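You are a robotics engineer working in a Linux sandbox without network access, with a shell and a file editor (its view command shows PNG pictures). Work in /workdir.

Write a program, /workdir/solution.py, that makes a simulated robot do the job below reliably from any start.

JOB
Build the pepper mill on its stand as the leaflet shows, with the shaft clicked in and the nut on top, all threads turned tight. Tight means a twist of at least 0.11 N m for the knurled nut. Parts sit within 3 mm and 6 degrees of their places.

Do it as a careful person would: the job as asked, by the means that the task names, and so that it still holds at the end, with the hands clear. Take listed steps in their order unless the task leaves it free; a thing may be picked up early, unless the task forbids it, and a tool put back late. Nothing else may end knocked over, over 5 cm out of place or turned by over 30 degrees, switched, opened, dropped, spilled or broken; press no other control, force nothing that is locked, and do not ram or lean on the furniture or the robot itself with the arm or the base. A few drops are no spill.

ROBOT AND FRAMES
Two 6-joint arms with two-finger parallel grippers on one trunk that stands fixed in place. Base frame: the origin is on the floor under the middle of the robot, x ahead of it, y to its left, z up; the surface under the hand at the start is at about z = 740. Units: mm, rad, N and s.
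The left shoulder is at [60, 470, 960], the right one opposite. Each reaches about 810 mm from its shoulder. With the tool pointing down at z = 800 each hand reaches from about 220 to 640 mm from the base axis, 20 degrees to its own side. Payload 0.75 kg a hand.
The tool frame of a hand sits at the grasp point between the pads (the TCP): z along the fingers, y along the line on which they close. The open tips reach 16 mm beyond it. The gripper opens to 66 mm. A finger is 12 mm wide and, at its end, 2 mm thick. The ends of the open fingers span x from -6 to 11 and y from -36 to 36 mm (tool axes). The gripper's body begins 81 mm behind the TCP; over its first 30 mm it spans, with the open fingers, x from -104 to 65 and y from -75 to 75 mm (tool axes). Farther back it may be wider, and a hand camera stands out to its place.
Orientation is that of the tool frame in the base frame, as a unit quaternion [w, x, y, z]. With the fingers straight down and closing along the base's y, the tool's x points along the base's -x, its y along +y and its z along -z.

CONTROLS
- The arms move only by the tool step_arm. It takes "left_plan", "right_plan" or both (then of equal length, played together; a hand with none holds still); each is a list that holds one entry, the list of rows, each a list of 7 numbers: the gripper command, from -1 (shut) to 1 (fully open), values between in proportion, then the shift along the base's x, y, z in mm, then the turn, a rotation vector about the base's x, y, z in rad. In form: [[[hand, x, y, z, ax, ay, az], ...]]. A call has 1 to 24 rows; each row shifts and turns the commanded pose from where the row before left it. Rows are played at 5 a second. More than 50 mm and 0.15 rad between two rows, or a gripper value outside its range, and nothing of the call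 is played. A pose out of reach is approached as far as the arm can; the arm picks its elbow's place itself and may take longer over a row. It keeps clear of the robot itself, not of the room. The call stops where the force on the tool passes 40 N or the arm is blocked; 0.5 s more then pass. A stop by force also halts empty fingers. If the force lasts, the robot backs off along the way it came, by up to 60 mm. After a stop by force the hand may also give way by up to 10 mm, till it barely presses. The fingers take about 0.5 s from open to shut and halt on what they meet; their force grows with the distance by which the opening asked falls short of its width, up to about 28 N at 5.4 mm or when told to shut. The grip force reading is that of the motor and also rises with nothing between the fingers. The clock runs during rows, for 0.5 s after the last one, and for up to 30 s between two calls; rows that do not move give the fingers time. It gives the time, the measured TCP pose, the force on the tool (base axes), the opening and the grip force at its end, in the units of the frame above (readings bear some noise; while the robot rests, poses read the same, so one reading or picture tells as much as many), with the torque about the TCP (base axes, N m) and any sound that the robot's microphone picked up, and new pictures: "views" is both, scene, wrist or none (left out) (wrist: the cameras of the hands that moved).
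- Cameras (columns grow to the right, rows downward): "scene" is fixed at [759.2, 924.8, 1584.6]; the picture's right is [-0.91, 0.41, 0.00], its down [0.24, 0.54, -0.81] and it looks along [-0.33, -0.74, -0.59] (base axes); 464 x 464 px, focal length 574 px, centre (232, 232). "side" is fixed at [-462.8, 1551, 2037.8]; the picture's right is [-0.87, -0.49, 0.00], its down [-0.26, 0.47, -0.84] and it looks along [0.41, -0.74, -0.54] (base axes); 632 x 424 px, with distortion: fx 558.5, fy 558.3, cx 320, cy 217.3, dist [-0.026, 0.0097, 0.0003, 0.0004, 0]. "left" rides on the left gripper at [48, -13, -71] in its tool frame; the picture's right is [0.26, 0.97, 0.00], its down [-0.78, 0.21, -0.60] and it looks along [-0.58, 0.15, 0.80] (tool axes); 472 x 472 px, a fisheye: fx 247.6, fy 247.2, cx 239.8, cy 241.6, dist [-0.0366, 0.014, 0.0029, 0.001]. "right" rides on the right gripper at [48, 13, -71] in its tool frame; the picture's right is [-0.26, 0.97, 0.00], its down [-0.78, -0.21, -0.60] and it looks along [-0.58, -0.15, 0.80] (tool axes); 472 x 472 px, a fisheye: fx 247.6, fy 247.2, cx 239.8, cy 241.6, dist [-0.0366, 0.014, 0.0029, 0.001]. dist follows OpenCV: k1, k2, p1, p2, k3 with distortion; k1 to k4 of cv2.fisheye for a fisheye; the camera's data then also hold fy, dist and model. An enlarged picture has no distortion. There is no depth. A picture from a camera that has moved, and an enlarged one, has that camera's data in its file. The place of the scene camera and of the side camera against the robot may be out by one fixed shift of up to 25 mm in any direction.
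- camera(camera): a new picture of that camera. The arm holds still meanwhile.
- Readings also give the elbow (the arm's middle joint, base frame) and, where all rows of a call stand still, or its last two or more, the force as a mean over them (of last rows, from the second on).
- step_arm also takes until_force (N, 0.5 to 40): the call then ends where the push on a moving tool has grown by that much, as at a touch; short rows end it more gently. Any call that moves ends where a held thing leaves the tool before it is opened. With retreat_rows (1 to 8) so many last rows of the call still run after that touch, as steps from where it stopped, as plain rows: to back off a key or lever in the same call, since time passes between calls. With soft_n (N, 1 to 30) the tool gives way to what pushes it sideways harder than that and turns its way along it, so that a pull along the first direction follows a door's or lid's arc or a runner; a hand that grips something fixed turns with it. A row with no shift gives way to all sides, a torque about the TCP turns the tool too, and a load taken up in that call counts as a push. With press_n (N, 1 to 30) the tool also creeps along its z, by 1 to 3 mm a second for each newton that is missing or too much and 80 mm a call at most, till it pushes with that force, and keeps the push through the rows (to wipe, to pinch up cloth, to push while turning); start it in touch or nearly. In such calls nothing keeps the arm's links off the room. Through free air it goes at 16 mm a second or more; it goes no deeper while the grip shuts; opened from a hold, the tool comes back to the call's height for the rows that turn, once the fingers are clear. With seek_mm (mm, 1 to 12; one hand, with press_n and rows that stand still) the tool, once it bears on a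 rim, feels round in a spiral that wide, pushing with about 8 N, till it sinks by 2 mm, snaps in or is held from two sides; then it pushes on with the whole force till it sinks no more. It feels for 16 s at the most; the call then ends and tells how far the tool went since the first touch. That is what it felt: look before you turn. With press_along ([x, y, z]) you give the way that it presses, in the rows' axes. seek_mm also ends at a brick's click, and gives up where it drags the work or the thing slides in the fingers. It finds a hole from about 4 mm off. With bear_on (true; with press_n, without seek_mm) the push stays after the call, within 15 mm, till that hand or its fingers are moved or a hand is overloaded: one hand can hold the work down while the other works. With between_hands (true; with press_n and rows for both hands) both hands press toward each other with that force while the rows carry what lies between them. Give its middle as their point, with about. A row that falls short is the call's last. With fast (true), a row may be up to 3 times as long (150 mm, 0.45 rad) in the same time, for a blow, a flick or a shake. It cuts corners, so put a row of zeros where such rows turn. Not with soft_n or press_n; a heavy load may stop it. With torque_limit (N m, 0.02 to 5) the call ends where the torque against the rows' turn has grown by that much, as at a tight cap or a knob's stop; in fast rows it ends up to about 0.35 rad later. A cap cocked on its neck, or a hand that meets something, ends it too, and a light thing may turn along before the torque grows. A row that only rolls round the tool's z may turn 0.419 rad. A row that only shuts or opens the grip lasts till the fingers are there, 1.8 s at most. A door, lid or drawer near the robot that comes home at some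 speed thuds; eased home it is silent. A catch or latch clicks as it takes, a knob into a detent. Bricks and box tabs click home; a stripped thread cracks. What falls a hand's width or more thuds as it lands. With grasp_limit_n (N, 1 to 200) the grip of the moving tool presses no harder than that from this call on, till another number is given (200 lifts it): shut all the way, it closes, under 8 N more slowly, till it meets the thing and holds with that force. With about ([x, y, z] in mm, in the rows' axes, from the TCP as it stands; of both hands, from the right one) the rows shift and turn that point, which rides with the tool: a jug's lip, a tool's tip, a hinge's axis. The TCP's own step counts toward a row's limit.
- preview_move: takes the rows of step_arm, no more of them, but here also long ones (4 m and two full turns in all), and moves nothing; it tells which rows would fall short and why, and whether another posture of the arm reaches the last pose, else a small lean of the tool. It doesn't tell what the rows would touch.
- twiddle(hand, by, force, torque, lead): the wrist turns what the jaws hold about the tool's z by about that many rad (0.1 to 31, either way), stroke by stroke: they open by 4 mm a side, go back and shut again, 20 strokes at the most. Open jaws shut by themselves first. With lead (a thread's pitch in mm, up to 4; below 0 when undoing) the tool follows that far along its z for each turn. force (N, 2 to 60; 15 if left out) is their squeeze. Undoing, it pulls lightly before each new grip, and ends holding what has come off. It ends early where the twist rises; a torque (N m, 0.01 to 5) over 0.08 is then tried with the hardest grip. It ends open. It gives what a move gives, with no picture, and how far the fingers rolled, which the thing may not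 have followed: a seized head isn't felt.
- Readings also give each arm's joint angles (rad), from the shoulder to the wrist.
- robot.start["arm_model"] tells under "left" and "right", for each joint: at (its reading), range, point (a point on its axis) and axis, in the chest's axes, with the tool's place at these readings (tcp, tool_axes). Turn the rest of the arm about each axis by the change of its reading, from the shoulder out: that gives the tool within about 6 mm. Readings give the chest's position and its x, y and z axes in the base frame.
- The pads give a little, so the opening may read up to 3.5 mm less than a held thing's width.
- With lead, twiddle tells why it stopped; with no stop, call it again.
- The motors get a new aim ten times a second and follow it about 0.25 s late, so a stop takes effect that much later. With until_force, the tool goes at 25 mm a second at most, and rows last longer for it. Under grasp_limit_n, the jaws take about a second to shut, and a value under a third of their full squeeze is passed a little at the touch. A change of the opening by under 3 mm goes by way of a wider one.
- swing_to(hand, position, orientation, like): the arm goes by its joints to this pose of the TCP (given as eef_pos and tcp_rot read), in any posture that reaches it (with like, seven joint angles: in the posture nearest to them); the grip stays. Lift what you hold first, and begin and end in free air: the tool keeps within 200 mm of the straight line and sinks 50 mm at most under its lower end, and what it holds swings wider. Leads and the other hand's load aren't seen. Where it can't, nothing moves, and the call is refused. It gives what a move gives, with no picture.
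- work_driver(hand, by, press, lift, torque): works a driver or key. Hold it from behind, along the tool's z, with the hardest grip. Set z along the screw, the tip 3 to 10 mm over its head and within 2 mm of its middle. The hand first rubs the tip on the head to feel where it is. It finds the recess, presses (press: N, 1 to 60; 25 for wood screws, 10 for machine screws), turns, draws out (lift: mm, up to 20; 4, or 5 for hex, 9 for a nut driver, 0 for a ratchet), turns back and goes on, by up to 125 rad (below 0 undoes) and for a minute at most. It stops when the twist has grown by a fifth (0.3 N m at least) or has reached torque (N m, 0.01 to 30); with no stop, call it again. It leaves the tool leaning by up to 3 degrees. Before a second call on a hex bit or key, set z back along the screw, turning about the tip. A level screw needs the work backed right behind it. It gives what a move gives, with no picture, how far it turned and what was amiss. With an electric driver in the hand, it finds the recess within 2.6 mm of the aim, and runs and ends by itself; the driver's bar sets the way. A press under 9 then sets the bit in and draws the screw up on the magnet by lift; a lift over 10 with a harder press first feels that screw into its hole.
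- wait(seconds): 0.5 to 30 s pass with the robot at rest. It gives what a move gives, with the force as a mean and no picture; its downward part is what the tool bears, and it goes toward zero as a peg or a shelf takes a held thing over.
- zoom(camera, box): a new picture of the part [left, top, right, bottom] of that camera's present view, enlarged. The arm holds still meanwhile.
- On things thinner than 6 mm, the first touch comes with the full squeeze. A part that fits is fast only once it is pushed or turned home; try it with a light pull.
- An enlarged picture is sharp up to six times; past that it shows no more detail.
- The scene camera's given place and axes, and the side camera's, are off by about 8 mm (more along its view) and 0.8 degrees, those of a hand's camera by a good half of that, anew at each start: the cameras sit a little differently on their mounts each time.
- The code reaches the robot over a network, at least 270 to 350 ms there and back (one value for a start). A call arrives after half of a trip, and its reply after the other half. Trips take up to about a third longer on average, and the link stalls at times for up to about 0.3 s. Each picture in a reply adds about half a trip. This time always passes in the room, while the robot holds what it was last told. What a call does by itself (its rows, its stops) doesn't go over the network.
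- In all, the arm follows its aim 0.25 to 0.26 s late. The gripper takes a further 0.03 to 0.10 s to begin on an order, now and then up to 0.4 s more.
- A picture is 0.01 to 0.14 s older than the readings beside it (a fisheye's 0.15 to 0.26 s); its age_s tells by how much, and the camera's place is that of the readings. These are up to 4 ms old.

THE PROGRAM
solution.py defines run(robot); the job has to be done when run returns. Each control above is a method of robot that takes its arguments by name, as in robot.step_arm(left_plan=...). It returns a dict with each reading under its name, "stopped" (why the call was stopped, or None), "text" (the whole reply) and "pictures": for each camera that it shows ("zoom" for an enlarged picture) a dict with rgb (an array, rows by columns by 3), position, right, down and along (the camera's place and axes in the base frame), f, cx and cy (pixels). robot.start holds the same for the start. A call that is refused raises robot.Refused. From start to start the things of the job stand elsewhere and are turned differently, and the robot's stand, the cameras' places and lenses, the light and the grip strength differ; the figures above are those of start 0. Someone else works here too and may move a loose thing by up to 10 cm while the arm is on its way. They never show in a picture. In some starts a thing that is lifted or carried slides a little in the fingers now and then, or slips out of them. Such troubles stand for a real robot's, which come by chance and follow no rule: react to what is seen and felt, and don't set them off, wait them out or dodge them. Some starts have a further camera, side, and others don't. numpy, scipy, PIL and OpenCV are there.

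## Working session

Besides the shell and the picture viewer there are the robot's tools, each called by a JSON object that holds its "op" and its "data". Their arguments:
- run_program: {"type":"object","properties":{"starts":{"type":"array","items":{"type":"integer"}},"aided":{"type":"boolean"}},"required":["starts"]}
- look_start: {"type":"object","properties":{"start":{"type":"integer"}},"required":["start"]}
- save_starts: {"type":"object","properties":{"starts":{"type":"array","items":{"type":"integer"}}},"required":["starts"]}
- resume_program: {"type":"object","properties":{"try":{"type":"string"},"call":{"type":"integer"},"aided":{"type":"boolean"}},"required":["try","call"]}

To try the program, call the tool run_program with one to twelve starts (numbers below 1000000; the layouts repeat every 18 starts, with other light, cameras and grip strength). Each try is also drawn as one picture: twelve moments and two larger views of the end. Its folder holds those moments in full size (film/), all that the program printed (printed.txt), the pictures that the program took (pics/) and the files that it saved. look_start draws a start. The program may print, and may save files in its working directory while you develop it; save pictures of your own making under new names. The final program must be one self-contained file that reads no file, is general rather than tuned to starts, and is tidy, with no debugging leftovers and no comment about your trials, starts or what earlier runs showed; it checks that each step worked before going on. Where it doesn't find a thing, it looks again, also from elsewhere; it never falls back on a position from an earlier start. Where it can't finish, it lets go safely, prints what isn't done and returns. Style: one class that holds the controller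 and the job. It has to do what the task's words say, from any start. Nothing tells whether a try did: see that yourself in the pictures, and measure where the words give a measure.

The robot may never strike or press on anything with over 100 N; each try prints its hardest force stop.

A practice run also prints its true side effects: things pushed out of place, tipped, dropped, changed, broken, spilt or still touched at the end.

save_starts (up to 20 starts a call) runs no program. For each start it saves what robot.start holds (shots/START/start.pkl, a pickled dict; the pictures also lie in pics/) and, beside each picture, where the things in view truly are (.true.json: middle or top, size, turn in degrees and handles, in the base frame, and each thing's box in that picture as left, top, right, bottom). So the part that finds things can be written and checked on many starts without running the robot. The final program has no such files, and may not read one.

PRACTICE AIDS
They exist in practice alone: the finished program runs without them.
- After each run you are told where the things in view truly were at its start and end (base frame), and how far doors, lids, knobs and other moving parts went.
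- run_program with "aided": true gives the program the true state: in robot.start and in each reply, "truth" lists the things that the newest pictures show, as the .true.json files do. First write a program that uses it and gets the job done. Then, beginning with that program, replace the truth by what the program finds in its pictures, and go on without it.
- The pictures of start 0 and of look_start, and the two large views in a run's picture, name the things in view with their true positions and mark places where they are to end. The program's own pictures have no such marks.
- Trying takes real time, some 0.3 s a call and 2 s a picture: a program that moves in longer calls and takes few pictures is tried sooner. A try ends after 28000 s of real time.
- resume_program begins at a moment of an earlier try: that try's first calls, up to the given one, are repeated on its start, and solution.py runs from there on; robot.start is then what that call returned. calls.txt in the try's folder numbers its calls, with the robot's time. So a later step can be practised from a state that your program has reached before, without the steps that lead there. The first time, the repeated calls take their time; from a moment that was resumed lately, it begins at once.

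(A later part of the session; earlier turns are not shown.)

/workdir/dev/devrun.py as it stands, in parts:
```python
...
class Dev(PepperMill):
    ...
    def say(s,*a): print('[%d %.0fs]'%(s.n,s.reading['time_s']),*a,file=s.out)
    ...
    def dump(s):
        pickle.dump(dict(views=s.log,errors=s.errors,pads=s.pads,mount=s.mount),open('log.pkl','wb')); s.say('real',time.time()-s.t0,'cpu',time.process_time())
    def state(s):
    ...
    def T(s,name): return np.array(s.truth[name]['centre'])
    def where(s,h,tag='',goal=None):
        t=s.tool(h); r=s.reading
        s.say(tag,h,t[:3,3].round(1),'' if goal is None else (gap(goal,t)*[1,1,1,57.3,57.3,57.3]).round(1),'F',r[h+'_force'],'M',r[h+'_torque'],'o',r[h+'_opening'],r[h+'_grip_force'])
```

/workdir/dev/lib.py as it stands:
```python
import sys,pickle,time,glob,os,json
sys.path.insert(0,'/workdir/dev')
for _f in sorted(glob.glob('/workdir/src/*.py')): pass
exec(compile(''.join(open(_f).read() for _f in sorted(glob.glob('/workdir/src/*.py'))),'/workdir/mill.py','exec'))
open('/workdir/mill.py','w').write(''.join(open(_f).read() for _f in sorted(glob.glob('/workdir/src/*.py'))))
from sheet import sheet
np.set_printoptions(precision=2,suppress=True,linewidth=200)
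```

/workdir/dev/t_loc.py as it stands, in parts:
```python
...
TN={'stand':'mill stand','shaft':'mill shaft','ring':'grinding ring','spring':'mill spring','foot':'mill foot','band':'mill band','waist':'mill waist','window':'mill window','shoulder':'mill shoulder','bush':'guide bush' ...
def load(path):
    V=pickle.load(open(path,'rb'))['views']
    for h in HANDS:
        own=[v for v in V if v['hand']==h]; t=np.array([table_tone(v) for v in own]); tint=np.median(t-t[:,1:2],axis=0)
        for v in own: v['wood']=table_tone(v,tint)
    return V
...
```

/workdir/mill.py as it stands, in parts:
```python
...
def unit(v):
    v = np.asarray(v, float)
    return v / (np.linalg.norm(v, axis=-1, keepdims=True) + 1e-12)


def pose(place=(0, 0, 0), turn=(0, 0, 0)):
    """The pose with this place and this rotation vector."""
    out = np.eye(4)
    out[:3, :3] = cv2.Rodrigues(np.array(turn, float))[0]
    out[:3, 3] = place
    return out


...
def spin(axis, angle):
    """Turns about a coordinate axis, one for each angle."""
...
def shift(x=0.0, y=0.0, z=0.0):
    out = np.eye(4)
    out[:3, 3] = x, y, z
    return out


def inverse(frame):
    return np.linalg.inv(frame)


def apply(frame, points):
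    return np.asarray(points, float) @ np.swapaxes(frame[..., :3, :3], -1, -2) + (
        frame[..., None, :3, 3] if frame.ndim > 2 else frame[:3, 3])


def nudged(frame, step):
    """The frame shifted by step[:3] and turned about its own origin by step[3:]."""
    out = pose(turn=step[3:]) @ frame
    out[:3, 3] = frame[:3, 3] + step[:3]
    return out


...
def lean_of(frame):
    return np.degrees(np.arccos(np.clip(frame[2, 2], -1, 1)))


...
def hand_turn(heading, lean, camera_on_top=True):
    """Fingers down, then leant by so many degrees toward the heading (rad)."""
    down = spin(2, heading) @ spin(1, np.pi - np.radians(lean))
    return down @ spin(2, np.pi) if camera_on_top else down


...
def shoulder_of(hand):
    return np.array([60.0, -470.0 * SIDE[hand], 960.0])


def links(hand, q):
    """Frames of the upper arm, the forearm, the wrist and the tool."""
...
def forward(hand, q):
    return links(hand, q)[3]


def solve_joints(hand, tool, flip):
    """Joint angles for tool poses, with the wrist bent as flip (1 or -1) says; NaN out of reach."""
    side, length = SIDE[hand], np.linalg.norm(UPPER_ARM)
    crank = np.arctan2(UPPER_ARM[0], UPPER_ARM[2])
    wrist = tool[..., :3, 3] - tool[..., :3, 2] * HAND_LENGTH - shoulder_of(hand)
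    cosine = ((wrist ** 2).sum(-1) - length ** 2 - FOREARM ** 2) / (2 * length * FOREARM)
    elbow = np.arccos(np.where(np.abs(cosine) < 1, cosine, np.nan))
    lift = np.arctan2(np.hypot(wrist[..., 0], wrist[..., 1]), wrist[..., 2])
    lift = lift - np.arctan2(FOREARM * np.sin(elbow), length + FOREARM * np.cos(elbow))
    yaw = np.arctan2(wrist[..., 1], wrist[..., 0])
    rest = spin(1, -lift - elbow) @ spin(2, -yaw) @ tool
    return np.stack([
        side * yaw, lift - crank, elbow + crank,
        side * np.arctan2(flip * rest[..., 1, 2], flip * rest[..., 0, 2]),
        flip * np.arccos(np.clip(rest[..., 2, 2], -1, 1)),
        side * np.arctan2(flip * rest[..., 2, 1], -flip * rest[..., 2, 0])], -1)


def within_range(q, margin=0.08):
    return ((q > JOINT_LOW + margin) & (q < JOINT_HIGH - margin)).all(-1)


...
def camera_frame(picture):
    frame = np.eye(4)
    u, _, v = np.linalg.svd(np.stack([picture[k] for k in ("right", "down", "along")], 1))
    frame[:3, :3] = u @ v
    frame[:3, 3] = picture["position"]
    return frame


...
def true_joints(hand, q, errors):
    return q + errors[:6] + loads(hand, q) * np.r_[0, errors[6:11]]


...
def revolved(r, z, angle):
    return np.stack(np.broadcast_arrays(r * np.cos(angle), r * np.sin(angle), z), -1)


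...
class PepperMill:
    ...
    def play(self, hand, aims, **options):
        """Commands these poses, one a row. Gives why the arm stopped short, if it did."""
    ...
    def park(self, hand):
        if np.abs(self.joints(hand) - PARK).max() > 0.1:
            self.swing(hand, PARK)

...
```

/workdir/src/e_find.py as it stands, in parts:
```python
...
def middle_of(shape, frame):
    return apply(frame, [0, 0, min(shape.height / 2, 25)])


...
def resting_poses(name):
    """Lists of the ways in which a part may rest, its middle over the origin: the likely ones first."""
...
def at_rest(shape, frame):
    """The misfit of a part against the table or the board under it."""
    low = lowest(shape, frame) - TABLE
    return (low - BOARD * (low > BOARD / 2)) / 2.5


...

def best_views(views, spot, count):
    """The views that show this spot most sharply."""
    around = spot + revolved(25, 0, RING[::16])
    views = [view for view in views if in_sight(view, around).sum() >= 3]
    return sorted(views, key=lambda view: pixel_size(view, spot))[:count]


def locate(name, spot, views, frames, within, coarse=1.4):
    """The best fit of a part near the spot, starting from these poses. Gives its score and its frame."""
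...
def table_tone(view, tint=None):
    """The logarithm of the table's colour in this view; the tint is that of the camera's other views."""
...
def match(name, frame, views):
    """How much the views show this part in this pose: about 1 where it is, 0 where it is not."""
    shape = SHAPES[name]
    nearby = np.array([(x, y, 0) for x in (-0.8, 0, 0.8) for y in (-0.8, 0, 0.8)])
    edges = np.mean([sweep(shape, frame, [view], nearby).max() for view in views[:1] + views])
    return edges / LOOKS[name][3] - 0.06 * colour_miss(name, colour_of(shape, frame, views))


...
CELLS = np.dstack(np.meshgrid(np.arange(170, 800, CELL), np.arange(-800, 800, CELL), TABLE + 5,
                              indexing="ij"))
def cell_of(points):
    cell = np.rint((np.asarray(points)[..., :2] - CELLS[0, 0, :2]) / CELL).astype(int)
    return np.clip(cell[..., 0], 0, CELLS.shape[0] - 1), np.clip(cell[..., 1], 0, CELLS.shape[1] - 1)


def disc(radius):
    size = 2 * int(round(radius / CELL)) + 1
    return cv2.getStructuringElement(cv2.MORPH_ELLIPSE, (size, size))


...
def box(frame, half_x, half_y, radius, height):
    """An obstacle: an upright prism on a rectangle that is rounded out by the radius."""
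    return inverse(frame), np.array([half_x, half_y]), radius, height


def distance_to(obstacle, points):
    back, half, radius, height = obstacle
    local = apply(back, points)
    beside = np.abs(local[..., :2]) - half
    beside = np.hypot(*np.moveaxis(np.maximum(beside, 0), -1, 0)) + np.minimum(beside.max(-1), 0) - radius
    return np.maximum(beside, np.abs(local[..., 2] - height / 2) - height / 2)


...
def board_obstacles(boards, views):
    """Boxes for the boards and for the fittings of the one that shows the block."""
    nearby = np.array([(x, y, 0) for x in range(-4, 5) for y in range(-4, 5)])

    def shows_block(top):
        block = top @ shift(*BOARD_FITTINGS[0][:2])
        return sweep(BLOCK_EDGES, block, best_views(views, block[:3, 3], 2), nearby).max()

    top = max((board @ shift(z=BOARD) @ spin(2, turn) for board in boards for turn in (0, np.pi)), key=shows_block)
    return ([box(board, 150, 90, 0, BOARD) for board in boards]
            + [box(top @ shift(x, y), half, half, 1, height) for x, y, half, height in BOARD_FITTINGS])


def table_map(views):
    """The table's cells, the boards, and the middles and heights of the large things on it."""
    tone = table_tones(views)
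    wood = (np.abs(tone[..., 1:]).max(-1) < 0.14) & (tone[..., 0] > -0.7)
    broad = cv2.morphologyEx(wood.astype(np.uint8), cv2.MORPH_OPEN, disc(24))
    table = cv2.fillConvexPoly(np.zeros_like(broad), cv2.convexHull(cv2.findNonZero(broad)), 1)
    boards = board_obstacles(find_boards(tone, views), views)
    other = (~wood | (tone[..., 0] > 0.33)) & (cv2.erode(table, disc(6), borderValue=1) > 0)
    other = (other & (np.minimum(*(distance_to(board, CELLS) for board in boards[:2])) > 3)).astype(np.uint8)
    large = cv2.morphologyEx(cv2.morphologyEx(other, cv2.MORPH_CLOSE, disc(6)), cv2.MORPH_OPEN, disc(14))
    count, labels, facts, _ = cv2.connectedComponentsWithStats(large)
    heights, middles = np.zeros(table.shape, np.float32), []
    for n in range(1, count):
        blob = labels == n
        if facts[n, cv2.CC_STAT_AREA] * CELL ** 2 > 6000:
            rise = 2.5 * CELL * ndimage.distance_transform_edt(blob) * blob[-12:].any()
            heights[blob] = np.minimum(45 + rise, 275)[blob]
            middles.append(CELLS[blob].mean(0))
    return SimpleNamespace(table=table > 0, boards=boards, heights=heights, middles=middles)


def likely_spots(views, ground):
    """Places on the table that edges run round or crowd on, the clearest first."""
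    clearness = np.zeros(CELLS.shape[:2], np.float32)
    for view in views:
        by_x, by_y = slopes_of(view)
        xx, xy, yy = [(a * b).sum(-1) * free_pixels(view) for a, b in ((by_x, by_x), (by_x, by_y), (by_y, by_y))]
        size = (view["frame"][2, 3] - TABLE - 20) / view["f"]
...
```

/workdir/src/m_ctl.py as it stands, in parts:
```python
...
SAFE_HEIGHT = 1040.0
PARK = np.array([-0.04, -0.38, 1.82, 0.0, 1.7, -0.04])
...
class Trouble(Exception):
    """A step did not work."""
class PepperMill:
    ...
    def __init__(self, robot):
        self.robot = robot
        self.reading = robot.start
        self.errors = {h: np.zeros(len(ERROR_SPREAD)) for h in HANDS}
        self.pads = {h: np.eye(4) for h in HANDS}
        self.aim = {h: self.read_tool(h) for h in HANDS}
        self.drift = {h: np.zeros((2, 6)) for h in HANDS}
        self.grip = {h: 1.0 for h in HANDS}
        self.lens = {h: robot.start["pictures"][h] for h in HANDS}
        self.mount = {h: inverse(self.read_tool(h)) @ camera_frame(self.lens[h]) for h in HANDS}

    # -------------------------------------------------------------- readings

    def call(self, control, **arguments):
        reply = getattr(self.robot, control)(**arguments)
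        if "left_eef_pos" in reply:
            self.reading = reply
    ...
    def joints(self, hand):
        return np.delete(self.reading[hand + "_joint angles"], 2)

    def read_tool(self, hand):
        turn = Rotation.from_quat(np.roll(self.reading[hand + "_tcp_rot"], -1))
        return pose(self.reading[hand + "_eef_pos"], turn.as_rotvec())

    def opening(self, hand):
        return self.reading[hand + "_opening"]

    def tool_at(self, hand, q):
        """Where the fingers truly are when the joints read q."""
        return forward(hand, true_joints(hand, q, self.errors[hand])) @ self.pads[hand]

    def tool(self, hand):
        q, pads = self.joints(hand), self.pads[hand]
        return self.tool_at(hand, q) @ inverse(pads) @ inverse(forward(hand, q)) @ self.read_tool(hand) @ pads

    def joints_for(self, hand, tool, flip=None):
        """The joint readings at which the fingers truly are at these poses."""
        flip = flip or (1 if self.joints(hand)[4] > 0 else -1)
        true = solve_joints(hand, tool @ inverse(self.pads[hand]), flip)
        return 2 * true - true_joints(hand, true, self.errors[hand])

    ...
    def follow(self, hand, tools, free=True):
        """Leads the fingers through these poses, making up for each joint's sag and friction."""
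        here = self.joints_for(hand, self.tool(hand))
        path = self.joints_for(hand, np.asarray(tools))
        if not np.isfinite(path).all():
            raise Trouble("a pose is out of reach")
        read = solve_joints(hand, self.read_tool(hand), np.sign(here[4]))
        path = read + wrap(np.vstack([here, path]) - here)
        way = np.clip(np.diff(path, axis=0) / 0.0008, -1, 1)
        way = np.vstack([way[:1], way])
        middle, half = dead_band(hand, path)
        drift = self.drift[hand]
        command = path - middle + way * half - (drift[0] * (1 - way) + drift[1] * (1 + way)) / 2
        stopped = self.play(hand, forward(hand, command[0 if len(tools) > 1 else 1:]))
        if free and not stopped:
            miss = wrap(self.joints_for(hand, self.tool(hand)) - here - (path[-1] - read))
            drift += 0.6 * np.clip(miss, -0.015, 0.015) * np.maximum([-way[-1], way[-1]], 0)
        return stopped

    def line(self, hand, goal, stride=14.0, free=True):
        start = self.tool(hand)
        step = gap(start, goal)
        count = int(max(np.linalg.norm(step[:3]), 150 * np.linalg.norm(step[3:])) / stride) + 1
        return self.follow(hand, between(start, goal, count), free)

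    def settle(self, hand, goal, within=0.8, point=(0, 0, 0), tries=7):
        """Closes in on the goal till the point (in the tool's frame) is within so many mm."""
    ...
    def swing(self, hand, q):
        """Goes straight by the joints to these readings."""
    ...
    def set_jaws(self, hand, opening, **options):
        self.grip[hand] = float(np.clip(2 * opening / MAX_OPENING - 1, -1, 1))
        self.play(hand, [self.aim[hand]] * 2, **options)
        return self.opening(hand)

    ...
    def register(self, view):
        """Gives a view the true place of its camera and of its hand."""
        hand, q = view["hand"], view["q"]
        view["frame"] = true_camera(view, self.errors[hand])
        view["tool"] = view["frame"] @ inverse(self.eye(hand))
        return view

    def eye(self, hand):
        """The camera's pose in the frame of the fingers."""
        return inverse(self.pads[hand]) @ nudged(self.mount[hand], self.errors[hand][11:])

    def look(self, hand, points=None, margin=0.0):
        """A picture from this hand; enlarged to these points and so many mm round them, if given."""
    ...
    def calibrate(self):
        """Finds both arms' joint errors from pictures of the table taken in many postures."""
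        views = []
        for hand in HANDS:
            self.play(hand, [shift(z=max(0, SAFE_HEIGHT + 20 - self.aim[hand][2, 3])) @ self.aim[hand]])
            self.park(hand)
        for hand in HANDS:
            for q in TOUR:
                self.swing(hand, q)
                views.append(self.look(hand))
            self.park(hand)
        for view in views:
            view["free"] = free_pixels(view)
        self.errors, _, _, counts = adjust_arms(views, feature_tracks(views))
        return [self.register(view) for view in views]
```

View /workdir/v/a.png

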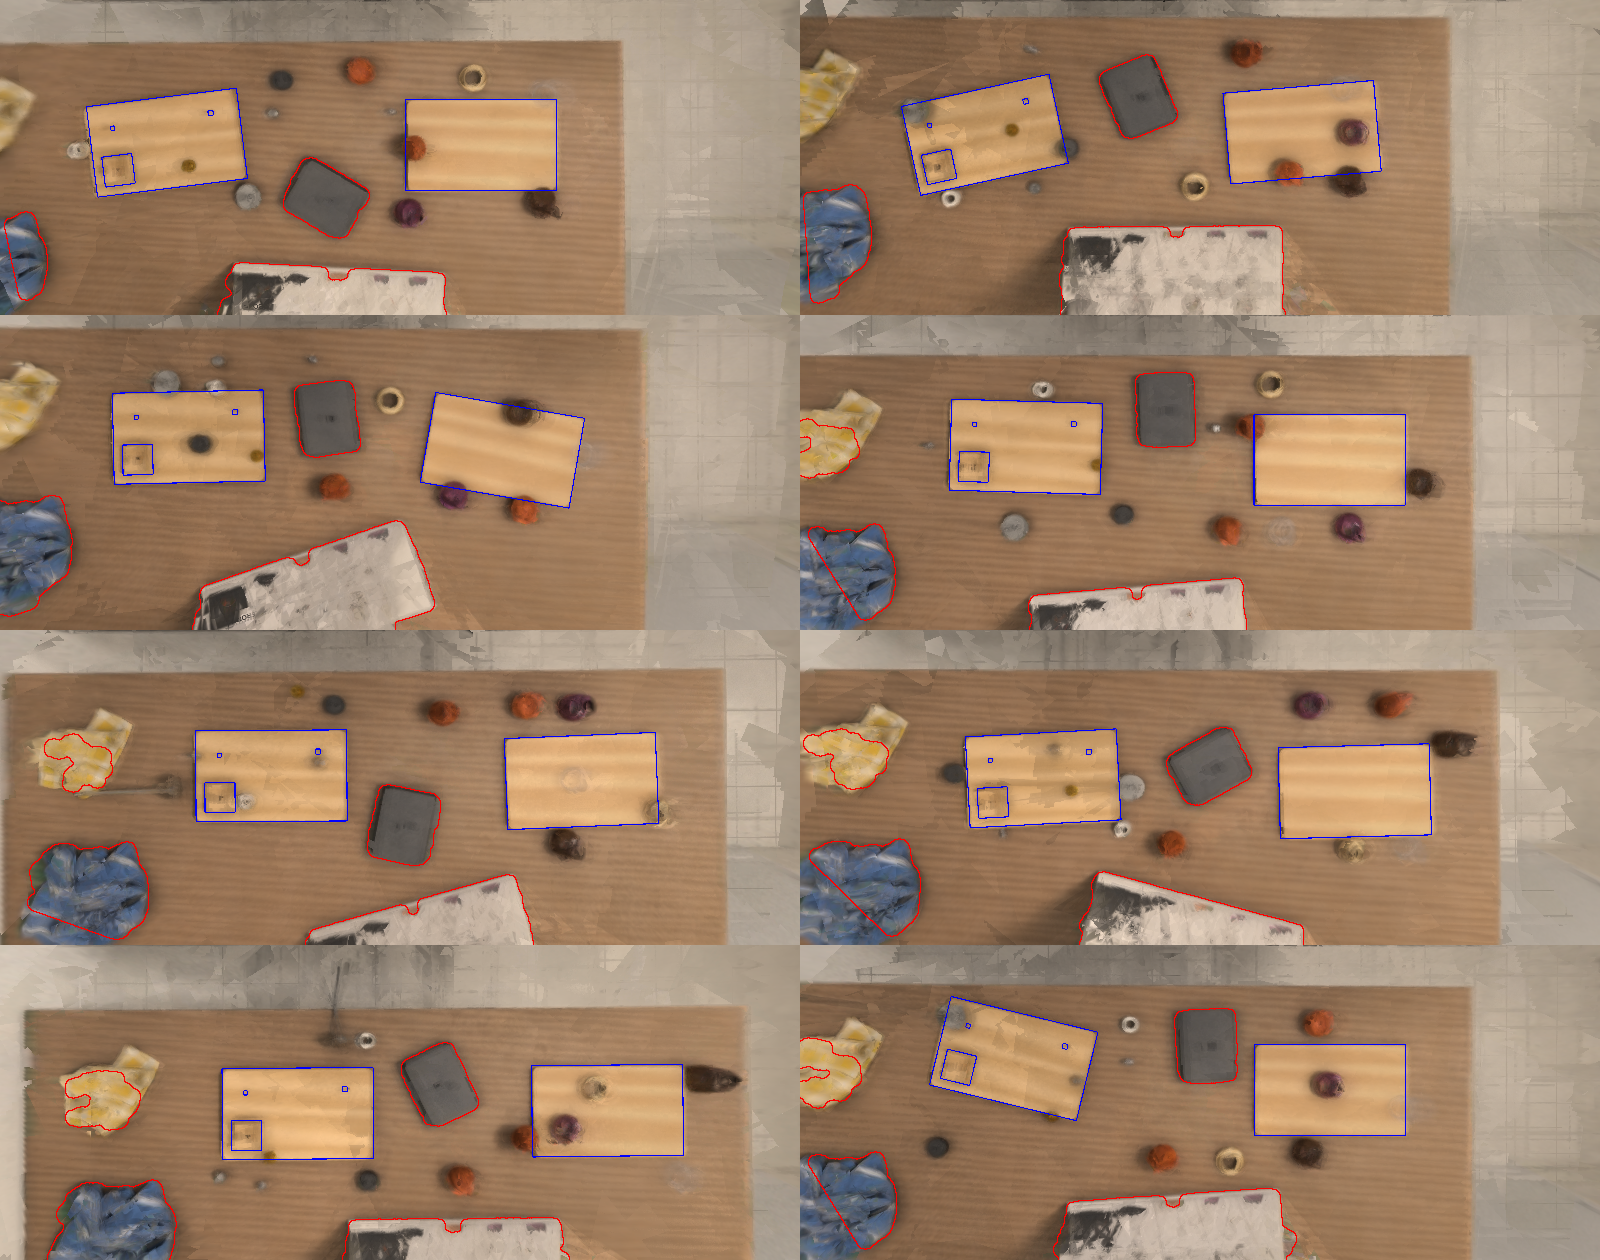

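```bash
cd /workdir; cat > src/f_plan.py <<'E'
# ------------------------------------------------------------------ grips and clearance

PAD_MIDDLE = np.array([2.5, 0.0, 6.0])
# Width where the pads take each part, the height of that place, and how far the tips may reach past it.
GRIPS = {"shaft": (ROD, 0, 0), "ring": (32, 9, 7), "spring": (12, 13, 11), "foot": (56.4, 22, 13),
         "band": (55.6, 7, 5), "waist": (48, 22, 14), "window": (53.6, 16, 12), "shoulder": (56.2, 10, 8),
         "bush": (39, 14, 5), "plate": (13.8, 9, 5), "head": (56, 18, 12), "nut": (21.8, 9, 7)}
LEANS = (0, 12, 24, 34, 40, 42, 44, 46, 54, 62, 70, 80, 90, 100, 112, 124, 136, 146, 158, 170)


def hand_spheres(opening):
    """Rows of (x, y, z in the tool's frame, radius, doubt) that cover the hand."""
    share = np.array([0, 0.05, 0.11, 0.19, 0.3, 0.45, 0.6, 0.8, 1])[:, None, None]
    finger = FINGER[:4] * (1 - share) + FINGER[4:] * share + [0, opening / 2 + 1, 0]
    finger = np.vstack([finger.reshape(-1, 3), (finger[:, 1] + finger[:, 3]) / 2])
    rail = [(x, y, -95, 16) for x in (-12, 14) for y in np.linspace(-60, 60, 5)]
    lens = [(x, y, z, 0) for x, z in ((54, -66), (65, -81), (50, -96)) for y in np.linspace(-28, 28, 9)]
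    housing = [(x, y, z, 0) for x, z in ((-104, -96), (-111, -117), (-84, -102), (-65, -109), (-72, -140))
               for y in (-22, 0, 22)]
    wrist = [(0, 0, z, 42) for z in (-135, -165, -200)]
    return np.array([(x, side * y, z, 0, 1.5 - z / 33) for x, y, z in finger for side in (1, -1)]
                    + [(*sphere, 3.0) for sphere in rail + lens + housing + wrist])


def part_spheres(name, frame):
    """The same for a part at this pose in the tool's frame."""
    shape = SHAPES[name]
    r, z = shape.outline.T
    rims = revolved(r[r > 0.8 * shape.radius, None], z[r > 0.8 * shape.radius, None], RING[::8]).reshape(-1, 3)
    points = apply(frame, np.vstack([rims, revolved(0, np.linspace(0, shape.height, 12), 0)]))
    return np.hstack([points, np.tile([3.0, 2.0], (len(points), 1))])


def part_obstacles(name, frame):
    shape = SHAPES[name]
    if name == "stand":
        return [box(frame, 70, 55, 2, shape.height)]
    if name == "shaft":
        return [box(frame, 0, 0, 3.7, shape.height), box(frame, 0, 0, 11, 30), box(frame @ shift(z=12), 0, 0, 28, 4)]
    r, z = shape.outline.T
    return [box(frame, 0, 0, shape.radius + 2, z[r > 0.85 * shape.radius].max()),
            box(frame, 0, 0, 0.8 * shape.radius, shape.height)]


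def grips_on(name):
    """The ways to hold a part, before turning about its axis: (cost, the tool's pose in the part's frame)."""
    _, height, bite = GRIPS[name]
    ways = []
    for lean in sorted({sign * lean for lean in LEANS for sign in (1, -1)}):
        along, across = np.cos(np.radians(lean)), abs(np.sin(np.radians(lean)))
        to_tip = min(10.5 / max(abs(along), 0.01), 9.5 / max(across, 0.01))
        if name == "shaft":
            places = [(z / 60, z) for z in range(48, 200, 14)] if 40 <= abs(lean) <= 100 else []
        else:
            places = [(6 * (1 - share), height + (to_tip - share * bite) * np.clip(1.5 * along, -1, 1))
                      for share in (1, 0.8, 0.6)]
        for cost, z in places:
            ways.append((cost + 2 * (lean < 0), shift(z=z) @ hand_turn(0, lean) @ shift(*-PAD_MIDDLE)))
    return ways


def posture_cost(q):
    """How awkward these joint angles are; infinite where the arm cannot take them."""
    with np.errstate(invalid="ignore"):
        room = np.minimum(q - JOINT_LOW, JOINT_HIGH - q)
        cost = (np.exp((0.3 - room) / 0.1).sum(-1) * 0.3 + 3 * np.exp((0.55 - q[..., 2]) / 0.15)
                + 3 * np.exp((0.3 - np.abs(q[..., 4])) / 0.12) + 0.25 * q[..., 3] ** 2)
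        return np.where(within_range(q) & (q[..., 2] > 0.42) & (np.abs(q[..., 4]) > 0.2), cost, np.inf)


E
python3 - <<'E'
s=open('/workdir/src/m_ctl.py').read()
s=s.replace('''        self.pads = {h: np.eye(4) for h in HANDS}\n''','')
s=s.replace('''true_joints(hand, q, self.errors[hand])) @ self.pads[hand]''','''true_joints(hand, q, self.errors[hand]))''')
s=s.replace('''        q, pads = self.joints(hand), self.pads[hand]
        return self.tool_at(hand, q) @ inverse(pads) @ inverse(forward(hand, q)) @ self.read_tool(hand) @ pads''','''        q = self.joints(hand)
        return self.tool_at(hand, q) @ inverse(forward(hand, q)) @ self.read_tool(hand)''')
s=s.replace('''tool @ inverse(self.pads[hand]), flip)''','tool, flip)')
s=s.replace('''inverse(self.pads[hand]) @ nudged(self.mount''','nudged(self.mount')
s=s.replace('''camera_frame(self.lens[h]) for h in HANDS}
''','''camera_frame(self.lens[h]) for h in HANDS}
        self.wood = {}
        self.ground = None
        self.places = {}
        self.built = []
        self.held = None
''')
s=s.rstrip('\n')+'\n\n'
open('/workdir/src/m_ctl.py','w').write(s)
s=open('/workdir/dev/devrun.py').read()
s=s.replace('pads=s.pads,','')
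open('/workdir/dev/devrun.py','w').write(s)
E
cat > dev/t_wood.py <<'E'
from t_loc import *
for st in (0,5,9,16):
    V=load(f'runs/013_start{st}/log.pkl')[:34]
    for h in HANDS: print(st,h,np.array([v['wood'][1] for v in V if v['hand']==h]),[v['wood']-v['wood'][1] for v in V if v['hand']==h][0])
E
python3 dev/t_wood.py; sed -n 1,12p runs/013_start9/calls.txt; tail -5 runs/013_start9/log.txt; tail -3 runs/013_start9/calls.txt
```

```text
0 left [4.85 4.85 4.77 4.8  4.76 4.94 4.88 4.98 4.85 4.9  5.02 4.98 5.04 5.04 5.   5.   4.85] [ 0.22  0.   -0.27]
0 right [5.1  5.03 5.   4.96 5.06 5.02 4.99 4.91 5.02 4.97 4.88 4.88 4.94 4.81 4.79 4.68 4.79] [ 0.19  0.   -0.22]
5 left [4.74 4.67 4.71 4.7  4.74 4.85 4.8  4.89 4.65 4.73 4.87 4.91 4.99 4.89 4.99 4.95 4.88] [ 0.22  0.   -0.26]
5 right [4.87 5.04 4.92 4.91 5.   4.87 5.03 4.74 4.98 4.98 4.75 4.81 4.77 4.75 4.66 4.65 4.74] [ 0.2   0.   -0.26]
9 left [4.88 4.78 4.88 4.86 4.69 4.99 4.8  5.   4.72 4.65 4.95 4.92 4.99 4.98 4.91 4.88 4.87] [ 0.18  0.   -0.26]
9 right [4.91 5.14 4.96 4.96 5.01 4.86 4.96 4.88 4.99 4.94 4.95 4.89 4.88 4.76 4.76 4.76 4.88] [ 0.2   0.   -0.26]
16 left [4.74 4.58 4.72 4.94 4.65 4.78 4.62 4.88 4.7  4.65 4.84 4.88 4.93 4.99 4.89 4.8  4.73] [ 0.19  0.   -0.26]
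16 right [5.03 5.09 5.09 5.03 5.08 4.93 5.08 4.91 4.98 5.02 4.9  4.96 4.73 4.8  4.78 4.74 4.8 ] [ 0.21  0.   -0.27]
1 1.1 s step_arm
2 2.6 s swing_to
3 4.0 s swing_to
4 5.0 s step_arm
5 6.6 s swing_to
6 8.1 s swing_to
7 10.3 s swing_to
8 10.6 s camera
9 12.3 s swing_to
10 13.9 s swing_to
11 14.2 s camera
12 16.0 s swing_to
[82 103s] 355 -345 right [ 0.57 -0.23  1.9  -0.06  1.4  -2.08] [ 355.89 -343.84 1113.52] 0.14824558499999974
[85 106s] 355 -575 right [-0.16 -0.24  1.91 -0.07  1.4  -2.02] [ 356.67 -575.23 1112.87] 0.14654223500000008
[88 110s] 585 -575 right [-0.1   0.61  0.76 -0.07  1.72 -2.  ] [ 585.14 -574.08 1111.22] 0.1415455639999994
[90 114s] CHECKPOINT survey
[90 114s] real 153.41535997390747 cpu 6.791869379
88 110.5 s zoom
89 112.4 s swing_to
90 114.2 s swing_to
```

```bash
cd /workdir; cat > src/n_plan.py <<'E'
    # -------------------------------------------------------------- planning

    def clearance(self, hand, q, spheres, ignored=()):
        """How far the arm keeps from all things in each posture, in units of its doubt."""
        _, fore, wrist, tool = links(hand, true_joints(hand, q, self.errors[hand]))
        share = np.linspace(0, 1, 6)[:, None]
        points = np.concatenate([apply(tool, spheres[:, :3]),
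                                 fore[:, None, :3, 3] * share + wrist[:, None, :3, 3] * (1 - share)], 1)
        radius, doubt = np.vstack([spheres[:, 3:], [[40, 4]] * len(share)]).T
        return ((self.distance(points, ignored) - radius) / doubt).min(1)

    def distance(self, points, ignored=()):
        """How far each point lies from the nearest thing."""
        lowered = points - [0, 0, self.table_level - TABLE]
        nearest = [lowered[..., 2] - self.ground.levels[cell_of(points)]]
        nearest += [distance_to(board, lowered) for board in self.ground.boards]
        nearest += [distance_to(obstacle, points) for name, frame in self.places.items() if name not in ignored
                    for obstacle in part_obstacles(name, frame)]
        return np.min(nearest, axis=0)

    def costs(self, hand, path, opening, ignored=()):
        """How awkward or tight each of many ways is; the first axis of path runs along the ways."""
        q = self.joints_for(hand, np.array(path), 1)
        cost = posture_cost(q).max(0) + np.nan_to_num(np.abs(np.diff(q, axis=0)) ** 2).sum((0, -1))
        spheres, room = hand_spheres(opening), np.full(cost.shape, 30.0)
        for postures in q:
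            free = (cost < 20) & (room > 0.5)
            if free.any():
                room[free] = np.minimum(room[free], self.clearance(hand, postures[free], spheres, ignored))
        return np.where((cost < 20) & (room > 0.5), cost + 6 / np.maximum(room, 0.5), np.inf)

    def pick_costs(self, hand, name, tools):
        path = [backed_off(name, tools, distance) for distance in (0, 25, HOVER)]
        return self.costs(hand, path, opening_for(name), [name])

    def put_costs(self, hand, name, tools, rise):
        """The same for lowering a part by rise to these poses of the hand and leaving it there."""
        path = [shift(z=z) @ tools for z in (rise, rise / 2, 0)] + [tools @ shift(z=-45)]
        return self.costs(hand, path, GRIPS[name][0] + 8, [name])

    def plan_carry(self, name, source, targets, rise, hands=HANDS):
        """The best way to carry a part to one of the targets: its cost, the hand and its pose on the part."""
        way_costs, ways = (np.array(column) for column in zip(*grips_on(name)))
        grips = spin(2, RING[::16 if name == "shaft" else 2])[:, None] @ ways
        if name == "spring":
            grips = np.vstack([grips, shift(z=SHAPES[name].height) @ spin(0, np.pi) @ grips])
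        plans = []
        for hand in hands:
            put = self.put_costs(hand, name, targets[:, None, None] @ (grips if name in KEYED else grips[:1]), rise)
            total = np.broadcast_to(way_costs + put.min(0), grips.shape[:2]).copy()
            usable = np.isfinite(total)
            total[usable] += self.pick_costs(hand, name, source @ grips[usable])
            best = np.unravel_index(total.argmin(), total.shape)
            plans.append(SimpleNamespace(cost=total[best], hand=hand, grip=grips[best], way=ways[best[1]]))
        return min(plans, key=lambda plan: plan.cost)

    def travel(self, hand, goal):
        """Takes the hand to the goal through free air, no higher than it has to go."""
        spheres, ignored = hand_spheres(self.opening(hand)), []
        if self.held and self.held.hand == hand:
            spheres, ignored = np.vstack([spheres, part_spheres(self.held.name, self.held.frame)]), [self.held.name]
        ends = np.array([self.tool(hand), goal])
        first, last = self.joints(hand), self.joints_for(hand, goal, 1)
        if not within_range(last, 0.03):
            raise Trouble("a pose is out of reach")
        stops = [[], []]
        for options, end in zip(stops, ends):
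            inward = unit((shoulder_of(hand) - end[:3, 3]) * [1, 1, 0])
            for rise, back in itertools.product((40, 90, 150, 220, 290), (0, 70, 140)):
                q = self.joints_for(hand, shift(*(rise * UP + back * inward)) @ end, 1)
                if within_range(q) and end[2, 3] + rise < SAFE_HEIGHT + 110:
                    options.append((rise + back, [q]))
            options.append((0, []))
        routes = sorted(((a + b + 60 * len(up + down), [first] + up + down + [last])
                         for (a, up), (b, down) in itertools.product(*stops)), key=lambda route: route[0])
        at_ends = np.minimum(0.75 * self.clearance(hand, np.array([first, last]), spheres, ignored), 8)
        known = {}

        def margin(a, b):
            if (id(a), id(b)) not in known:
                path = np.linspace(a, b, int(np.abs(a - b).max() / 0.03) + 4)
                places = forward(hand, path)[:, :3, 3]
                away = [np.linalg.norm(places - end, axis=1) for end in forward(hand, [first, last])[:, :3, 3]]
                needed = np.minimum(np.minimum(at_ends[0] + away[0] / 15, at_ends[1] + away[1] / 15), 8)
                known[id(a), id(b)] = (self.clearance(hand, path, spheres, ignored) - needed).min()
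            return known[id(a), id(b)]

        route = next((r for _, r in routes if all(margin(a, b) > 0 for a, b in itertools.pairwise(r))), None)
        route = route or max((r for _, r in routes), key=lambda r: min(margin(*leg) for leg in itertools.pairwise(r)))
        for q in route[1:]:
            if self.swing(hand, q):
                raise Trouble("the arm was stopped on its way")

    def take_turn(self, hand):
        """Gets the other arm out of this one's way."""
        other = OTHER[hand]
        if np.abs(self.joints(other) - PARK).max() > 0.1:
            self.travel(other, self.tool_at(other, PARK))

E
cat > src/o_pick.py <<'E'
    # -------------------------------------------------------------- taking a part

    def viewpoints(self, hand, point, distance):
        """Poses of the hand from which its camera sees the point: (cost, pose, direction to the camera)."""
        eye = self.eye(hand)
        ways = [(hand_turn(heading, lean), eye[:3, :3] @ [0, -np.sin(off), np.cos(off)])
                for heading in RING[::4] for lean in (0, 20, 42) for off in (0, 0.45)]
        tools = np.array([shift(*(point - apply(turn, eye[:3, 3] + distance * ray))) @ turn for turn, ray in ways])
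        costs = self.costs(hand, [tools], MAX_OPENING)
        travel = np.abs(self.joints_for(hand, tools, 1) - self.joints(hand)).sum(1)
        return costs + 0.3 * np.nan_to_num(travel), tools, unit((tools @ eye)[:, :3, 3] - point)

    def close_views(self, points, margin, hands=HANDS):
        """Two enlarged pictures of these points, a slanting one and one from another side."""
        points = np.reshape(points, (-1, 3))
        middle, views, first = points.mean(0), [], None
        self.open_hands()
        for _ in range(2):
            options = []
            for hand, distance in itertools.product(hands, (170, 220, 300)):
                costs, tools, towards = self.viewpoints(hand, middle, distance)
                if first is None:
                    costs += 12 * np.abs(towards[:, 2] - 0.72)
                else:
                    costs += 12 * np.abs(towards @ first - 0.72) + 10 * np.maximum(0.72 - towards[:, 2], 0)
                for k in np.argsort(costs)[:6]:
                    sight = middle + towards[k] * np.arange(45, distance - 30, 6)[:, None]
                    blocked = 6 * (self.distance(sight) < 8).any()
                    options.append((costs[k] + distance / 40 + blocked, hand, tools[k], towards[k]))
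            cost, hand, tool, first = min(options, key=lambda option: option[0])
            if not np.isfinite(cost):
                raise Trouble("no close view of %.0f, %.0f" % tuple(middle[:2]))
            hands = [hand]
            self.take_turn(hand)
            self.travel(hand, tool)
            views.append(self.look(hand, points, margin))
        return views

    def open_hands(self):
        for hand in HANDS:
            if self.grip[hand] < 1 and not (self.held and self.held.hand == hand):
                self.set_jaws(hand, MAX_OPENING)

    def inspect(self, name, hands=HANDS):
        """Measures a loose part from near by. Gives how well it matched."""
        shape, frame = SHAPES[name], self.places[name]
        spot = middle_of(shape, frame)
        views = self.close_views(spot, shape.radius + (25 if name != "stand" else 0), hands)
        poses = [shift(*-spot[:2]) @ frame] + sum(resting_poses(name), [])
        _, frame = locate(name, spot, views, poses, 14, 0.8)
        frame, _ = fit(shape, frame, views, lambda f: at_rest(shape, f))
        score = match(name, frame, views)
        self.places[name] = frame
        self.table_level = TABLE + 2.5 * at_rest(shape, frame)
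        return score

    def pick(self, name, plan):
        """Takes a part in the planned grip and lifts it."""
        hand, shape = plan.hand, SHAPES[name]
        self.take_turn(hand)
        frame = self.places[name]
        self.travel(hand, backed_off(name, frame @ plan.grip, HOVER))
        view = self.look(hand, middle_of(shape, frame), shape.radius + 12)
        frame, _ = fit(shape, frame, [view], near(frame, (2, 2, 0.7), 0.02), (2.5, 1.8, 1.2, 0.8, 0.5, 0.4))
        self.say("pick", name, "moved", gap(self.places[name], frame), match(name, frame, [view]))
        tool = frame @ plan.grip
        self.set_jaws(hand, opening_for(name))
        self.line(hand, backed_off(name, tool, 22 if name == "shaft" else shape.height / 2 + 12))
        self.line(hand, backed_off(name, tool, 2), 7)
        self.settle(hand, tool, 1.0, tries=4)
        self.where(hand, "at grip", tool)
        self.set_jaws(hand, 0)
        self.where(hand, "shut", tool)
        self.held = SimpleNamespace(hand=hand, name=name, frame=inverse(self.tool(hand)) @ frame @ plan.grip @ inverse(plan.way))
        self.line(hand, shift(z=45) @ self.tool(hand))
        self.where(hand, "lifted")
        del self.places[name]

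    def see_held(self):
        """Measures how the part lies in the fingers."""
        hand, name, before = self.held.hand, self.held.name, self.held.frame
        shape, tool = SHAPES[name], self.tool(hand)
        view = self.look(hand, middle_of(shape, tool @ before), shape.radius + 8)
        frame, share = fit(shape, view["tool"] @ before, [view], near(view["tool"] @ before, (3, 3, 1.5), 0.05),
                           (2.5, 1.8, 1.2, 0.8, 0.5, 0.4, 0.3), slack=0.0003)
        self.held.frame = inverse(view["tool"]) @ frame
        self.say("in hand", name, gap(before, self.held.frame), share, match(name, frame, [view]))
        view["fit"] = (name, frame)

E
python3 - <<'E'
s=open('/workdir/src/f_plan.py').read()
s=s.replace('''

def hand_spheres''','''KEYED = ("shaft", "plate")
HOVER = 70.0


def opening_for(name):
    return min(2 * SHAPES[name].radius + 16, MAX_OPENING) if name != "shaft" else 30.0


def backed_off(name, tools, distance):
    """The hand on its way to a grip: above it, or behind it where the part is tall."""
    return tools @ shift(z=-distance) if name == "shaft" else shift(z=distance) @ tools


def hand_spheres''',1)
open('/workdir/src/f_plan.py','w').write(s)
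s=open('/workdir/src/e_find.py').read()
s=s.replace('''def best_views''','''def near(expected, distance, angle):
    """The prior for a thing within so many mm and rad of the expected pose."""
    return lambda frame: gap(expected, frame) / np.r_[np.ones(3) * distance, np.ones(3) * angle]


def best_views''')
s=s.replace('''    return SimpleNamespace(table=table > 0, boards=boards, heights=heights, middles=middles)
''','''    return SimpleNamespace(table=table > 0, boards=boards, heights=heights, middles=middles)


def ground_levels(ground, stand):
    """The height that the hand must stay above at each cell, apart from the parts and the boards."""
    heights = ground.heights * (distance_to(box(stand, 70, 55, 25, 22), CELLS) > 0)
    table = cv2.dilate(ground.table.astype(np.uint8), disc(20))
    return np.where(table | (CELLS[..., 0] > 330), TABLE + cv2.dilate(heights, disc(14)), TABLE - 60)
''')
s=s.replace("[box(board, 150, 90, 0, BOARD) for board in boards]","[box(board, 150, 90, 2, BOARD) for board in boards]").replace("half, half, 1, height)","half, half, 2, height)").replace("boards[:2])) > 3)","boards[:2])) > 1)")
open('/workdir/src/e_find.py','w').write(s)
s=open('/workdir/src/m_ctl.py').read()
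s=s.replace('''        self.ground = None
''','''        self.ground = None
        self.table_level = TABLE
''')
s=s.replace('''inverse(self.eye(hand))
        return view''','''inverse(self.eye(hand))
        view["wood"] = self.wood.get(hand)
        return view''')
s=s.replace('''        return [self.register(view) for view in views]''','''        for hand in HANDS:
            self.wood[hand] = np.median([table_tone(self.register(v)) for v in views if v["hand"] == hand], axis=0)
        return [self.register(view) for view in views]''')
open('/workdir/src/m_ctl.py','w').write(s)
E
cat > dev/mkck.py <<'E'
# builds ready.ck (survey checkpoint + map + places from truth/vision) for runs
from t_loc import *
for st in sys.argv[2:]:
    d=f'runs/{sys.argv[1]}_start{st}/'; V=load(d+'log.pkl')[:34]; S=pickle.load(open(d+'survey.ck','rb')); T=V[-1]['truth']
    S['wood']={h:np.median([v['wood'] for v in V[:22] if v['hand']==h],axis=0) for h in HANDS}
    g=table_map(V); P={}
    for n,tn in TN.items():
        c=np.array(T[tn]['centre']); spot=c.copy()
        if n=='shaft': spot=np.array({'5':[483,-460,760],'7':[365,-128,760]}.get(st,[c[0],c[1],760]),float)
        vs=best_views(V,spot,3)
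        P[n]=max([locate(n,spot,vs,fr,12) for fr in resting_poses(n)[:2 if T[tn]['tilt']>60 else 1]],key=lambda x:x[0])[1]
        print(n,(apply(P[n],[0,0,SHAPES[n].height/2])-c).round(),round(lean_of(P[n])),T[tn]['tilt'],end='; ')
    g.levels=ground_levels(g,P['stand']); S.update(ground=g,places=P,table_level=TABLE,built=[],held=None)
    pickle.dump(S,open(d+'ready.ck','wb')); print('\n',st,open(d+'calls.txt').read().split('\n')[-2],flush=True)
E
python3 dev/mkck.py 013 9 0 1 5 7 8 11 16
```

```text
stand [ 3. -1.  5.] 1 0; shaft [ 2. -2.  5.] 0 0; ring [ 2. -1.  1.] 10 0; spring [ 2. -2. -1.] 174 0; foot [ 3. -2. -2.] 0 0; band [ 3. -3. -3.] 17 0; waist [ 4.  1. -1.] 12 19; window [ 4. -3. -1.] 1 0; shoulder [ 6. -3. -8.] 1 0; bush [ 4. -2.  0.] 5 0; plate [ 3. -2.  2.] 3 0; head [ 4. -3. -1.] 2 0; nut [ 6. -3. -6.] 24 0; 
 9 90 114.2 s swing_to
stand [5. 3. 4.] 1 0; shaft [6. 3. 0.] 0 0; ring [6. 2. 1.] 1 0; spring [5. 1. 2.] 177 0; foot [  4.  -2. -11.] 10 13; band [ 3. -1. -4.] 9 0; waist [3. 1. 1.] 179 0; window [-4. -8. -3.] 8 18; shoulder [5. 0. 1.] 5 0; bush [5. 3. 4.] 1 0; plate [5. 2. 2.] 2 0; head [ 4.  3. -2.] 1 0; nut [2. 3. 1.] 36 0; 
 0 91 118.2 s swing_to
stand [-3.  0.  1.] 0 0; shaft [-3. -0. -3.] 0 0; ring [-2. -0. -1.] 39 39; spring [-5. -1. -4.] 174 0; foot [-3. -6. -2.] 14 0; band [-3.  0. -2.] 15 0; waist [-3. -2. -3.] 177 0; window [ 1.  5. -4.] 13 18; shoulder [ -1.  -2. -13.] 14 16; bush [-1. -0.  2.] 11 0; plate [ -2.  -0. -10.] 178 0; head [-0.  0. -8.] 15 16; nut [-7. -0. -4.] 34 0; 
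 1 89 120.8 s swing_to
stand [5. 1. 5.] 0 0; shaft [ 9.  5. -3.] 98 96; ring [6. 2. 0.] 1 0; spring [ 7.  0. -1.] 178 0; foot [ 0. -2.  6.] 17 0; band [-1.  3. -4.] 10 0; waist [3. 1. 1.] 0 0; window [ 3. -3.  1.] 178 0; shoulder [ 1. -2. -2.] 14 0; bush [4. 2. 1.] 4 0; plate [ 6.  1. -9.] 176 0; head [ 2.  1. -4.] 0 0; nut [ 4.  2. -2.] 9 0; 
 5 90 118.1 s swing_to
stand [-1.  4.  4.] 1 0; shaft [3. 3. 0.] 108 108; ring [0. 6. 1.] 6 0; spring [2. 7. 1.] 2 0; foot [-7.  4. -2.] 1 0; band [-4.  4. -4.] 19 0; waist [-2.  4. -4.] 15 14; window [-5.  8.  7.] 19 0; shoulder [-2.  4. -5.] 2 0; bush [-1.  6.  3.] 4 0; plate [  2.   8. -12.] 168 0; head [ 0.  5. -4.] 1 0; nut [ 3.  5. -5.] 6 0; 
 7 90 114.2 s swing_to
stand [4. 1. 4.] 1 0; shaft [ 4. -2.  0.] 0 0; ring [ 5. -2. -1.] 2 0; spring [ 2. -1. -2.] 6 0; foot [ 8.  1. -3.] 15 17; band [ 7. -0.  3.] 8 0; waist [ 4.  0. -8.] 0 0; window [  6.   2. -11.] 178 0; shoulder [ 6.  2. -1.] 5 0; bush [ 5. -1. -1.] 31 31; plate [  4.  -0. -11.] 178 0; head [ 7.  1. -3.] 0 0; nut [ 4. -0.  1.] 3 180; 
 8 90 117.7 s swing_to
stand [1. 1. 6.] 1 0; shaft [2. 2. 1.] 0 0; ring [3. 1. 3.] 3 0; spring [ 2. -4.  4.] 51 90; foot [ 1. -6.  4.] 12 0; band [-0.  1.  1.] 21 13; waist [ 3.  1. -1.] 1 0; window [ 2. -0.  3.] 14 13; shoulder [ 1. -1. -4.] 2 0; bush [1. 0. 3.] 7 0; plate [ 1.  1. -6.] 179 0; head [ 0. -2.  3.] 6 0; nut [ 1. -7. -7.] 10 0; 
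 11 91 119.5 s swing_to
stand [3. 0. 1.] 1 0; shaft [-1.  1. -2.] 0 0; ring [ 2.  1. -2.] 1 0; spring [ 4. -1. -4.] 176 0; foot [ 2. -1.  3.] 7 0; band [ 4. -3.  1.] 10 0; waist [ 3. -2. -6.] 4 0; window [ 5. -2. -3.] 0 0; shoulder [ 3. -3. -4.] 9 0; bush [-1. -0.  0.] 2 0; plate [ -2.   1. -13.] 163 42; head [ 3. -1. -4.] 0 0; nut [-1. -8. -9.] 29 0; 
 16 90 120.7 s swing_to
```

```bash
cd /workdir; cat >> dev/devrun.py <<'E'
    def quick(s,run='013'):
        st=os.getcwd().split('_start')[-1]; S=pickle.load(open(f'/workdir/runs/{run}_start{st}/ready.ck','rb'))
        for k in('errors','wood','ground','places'): setattr(s,k,S[k])
        s.bias=np.median([apply(F,[0,0,SHAPES[n].height/2])-s.T(TN[n]) for n,F in s.places.items() if TN[n] in s.truth],axis=0)*[1,1,0]
        for n in s.places:
            if n not in('shaft','stand'): s.places[n]=shift(*middle_of(SHAPES[n],s.places[n])[:2],TABLE+5)
        for hand in HANDS:
            s.play(hand,[shift(z=max(0,SAFE_HEIGHT+20-s.aim[hand][2,3]))@s.aim[hand]]); s.park(hand)
    def cheat(s,n):
        if n not in('shaft','stand') and TN[n] in s.truth: s.places[n]=shift(*(s.T(TN[n])+s.bias)[:2],TABLE+5)
    def err(s,n,F=None):
        F=s.places[n] if F is None else F; t=s.truth[TN[n]]
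        return '%s e%s lean %.1f/%s'%(n,(apply(F,[0,0,SHAPES[n].height/2])-t['centre']).round(1),lean_of(F),t['tilt'])
TN={'stand':'mill stand','shaft':'mill shaft','ring':'grinding ring','spring':'mill spring','foot':'mill foot','band':'mill band','waist':'mill waist','window':'mill window','shoulder':'mill shoulder','bush':'guide bush','plate':'drive plate','head':'mill head','nut':'knurled nut'}
E
cat > solution.py <<'E'
import sys; sys.path.insert(0,'/workdir/dev')
from devrun import *
import traceback
def run(robot):
    d=Dev(robot)
    try:
        d.quick()
        for n in sorted(SHAPES,key=lambda n:d.places[n][1,3]):
            try:
                d.cheat(n); t=time.process_time(); k=len(d.log); s=d.inspect(n); d.say(d.err(n),'score %.2f'%s,d.log[-1]['hand'],'level %.1f'%d.table_level,'cpu %.1f'%(time.process_time()-t))
                for v in d.log[k:]: v['fit']=(n,d.places[n])
            except Exception: d.say(traceback.format_exc())
    finally: d.dump()
E
echo ok
```

```text
ok
```

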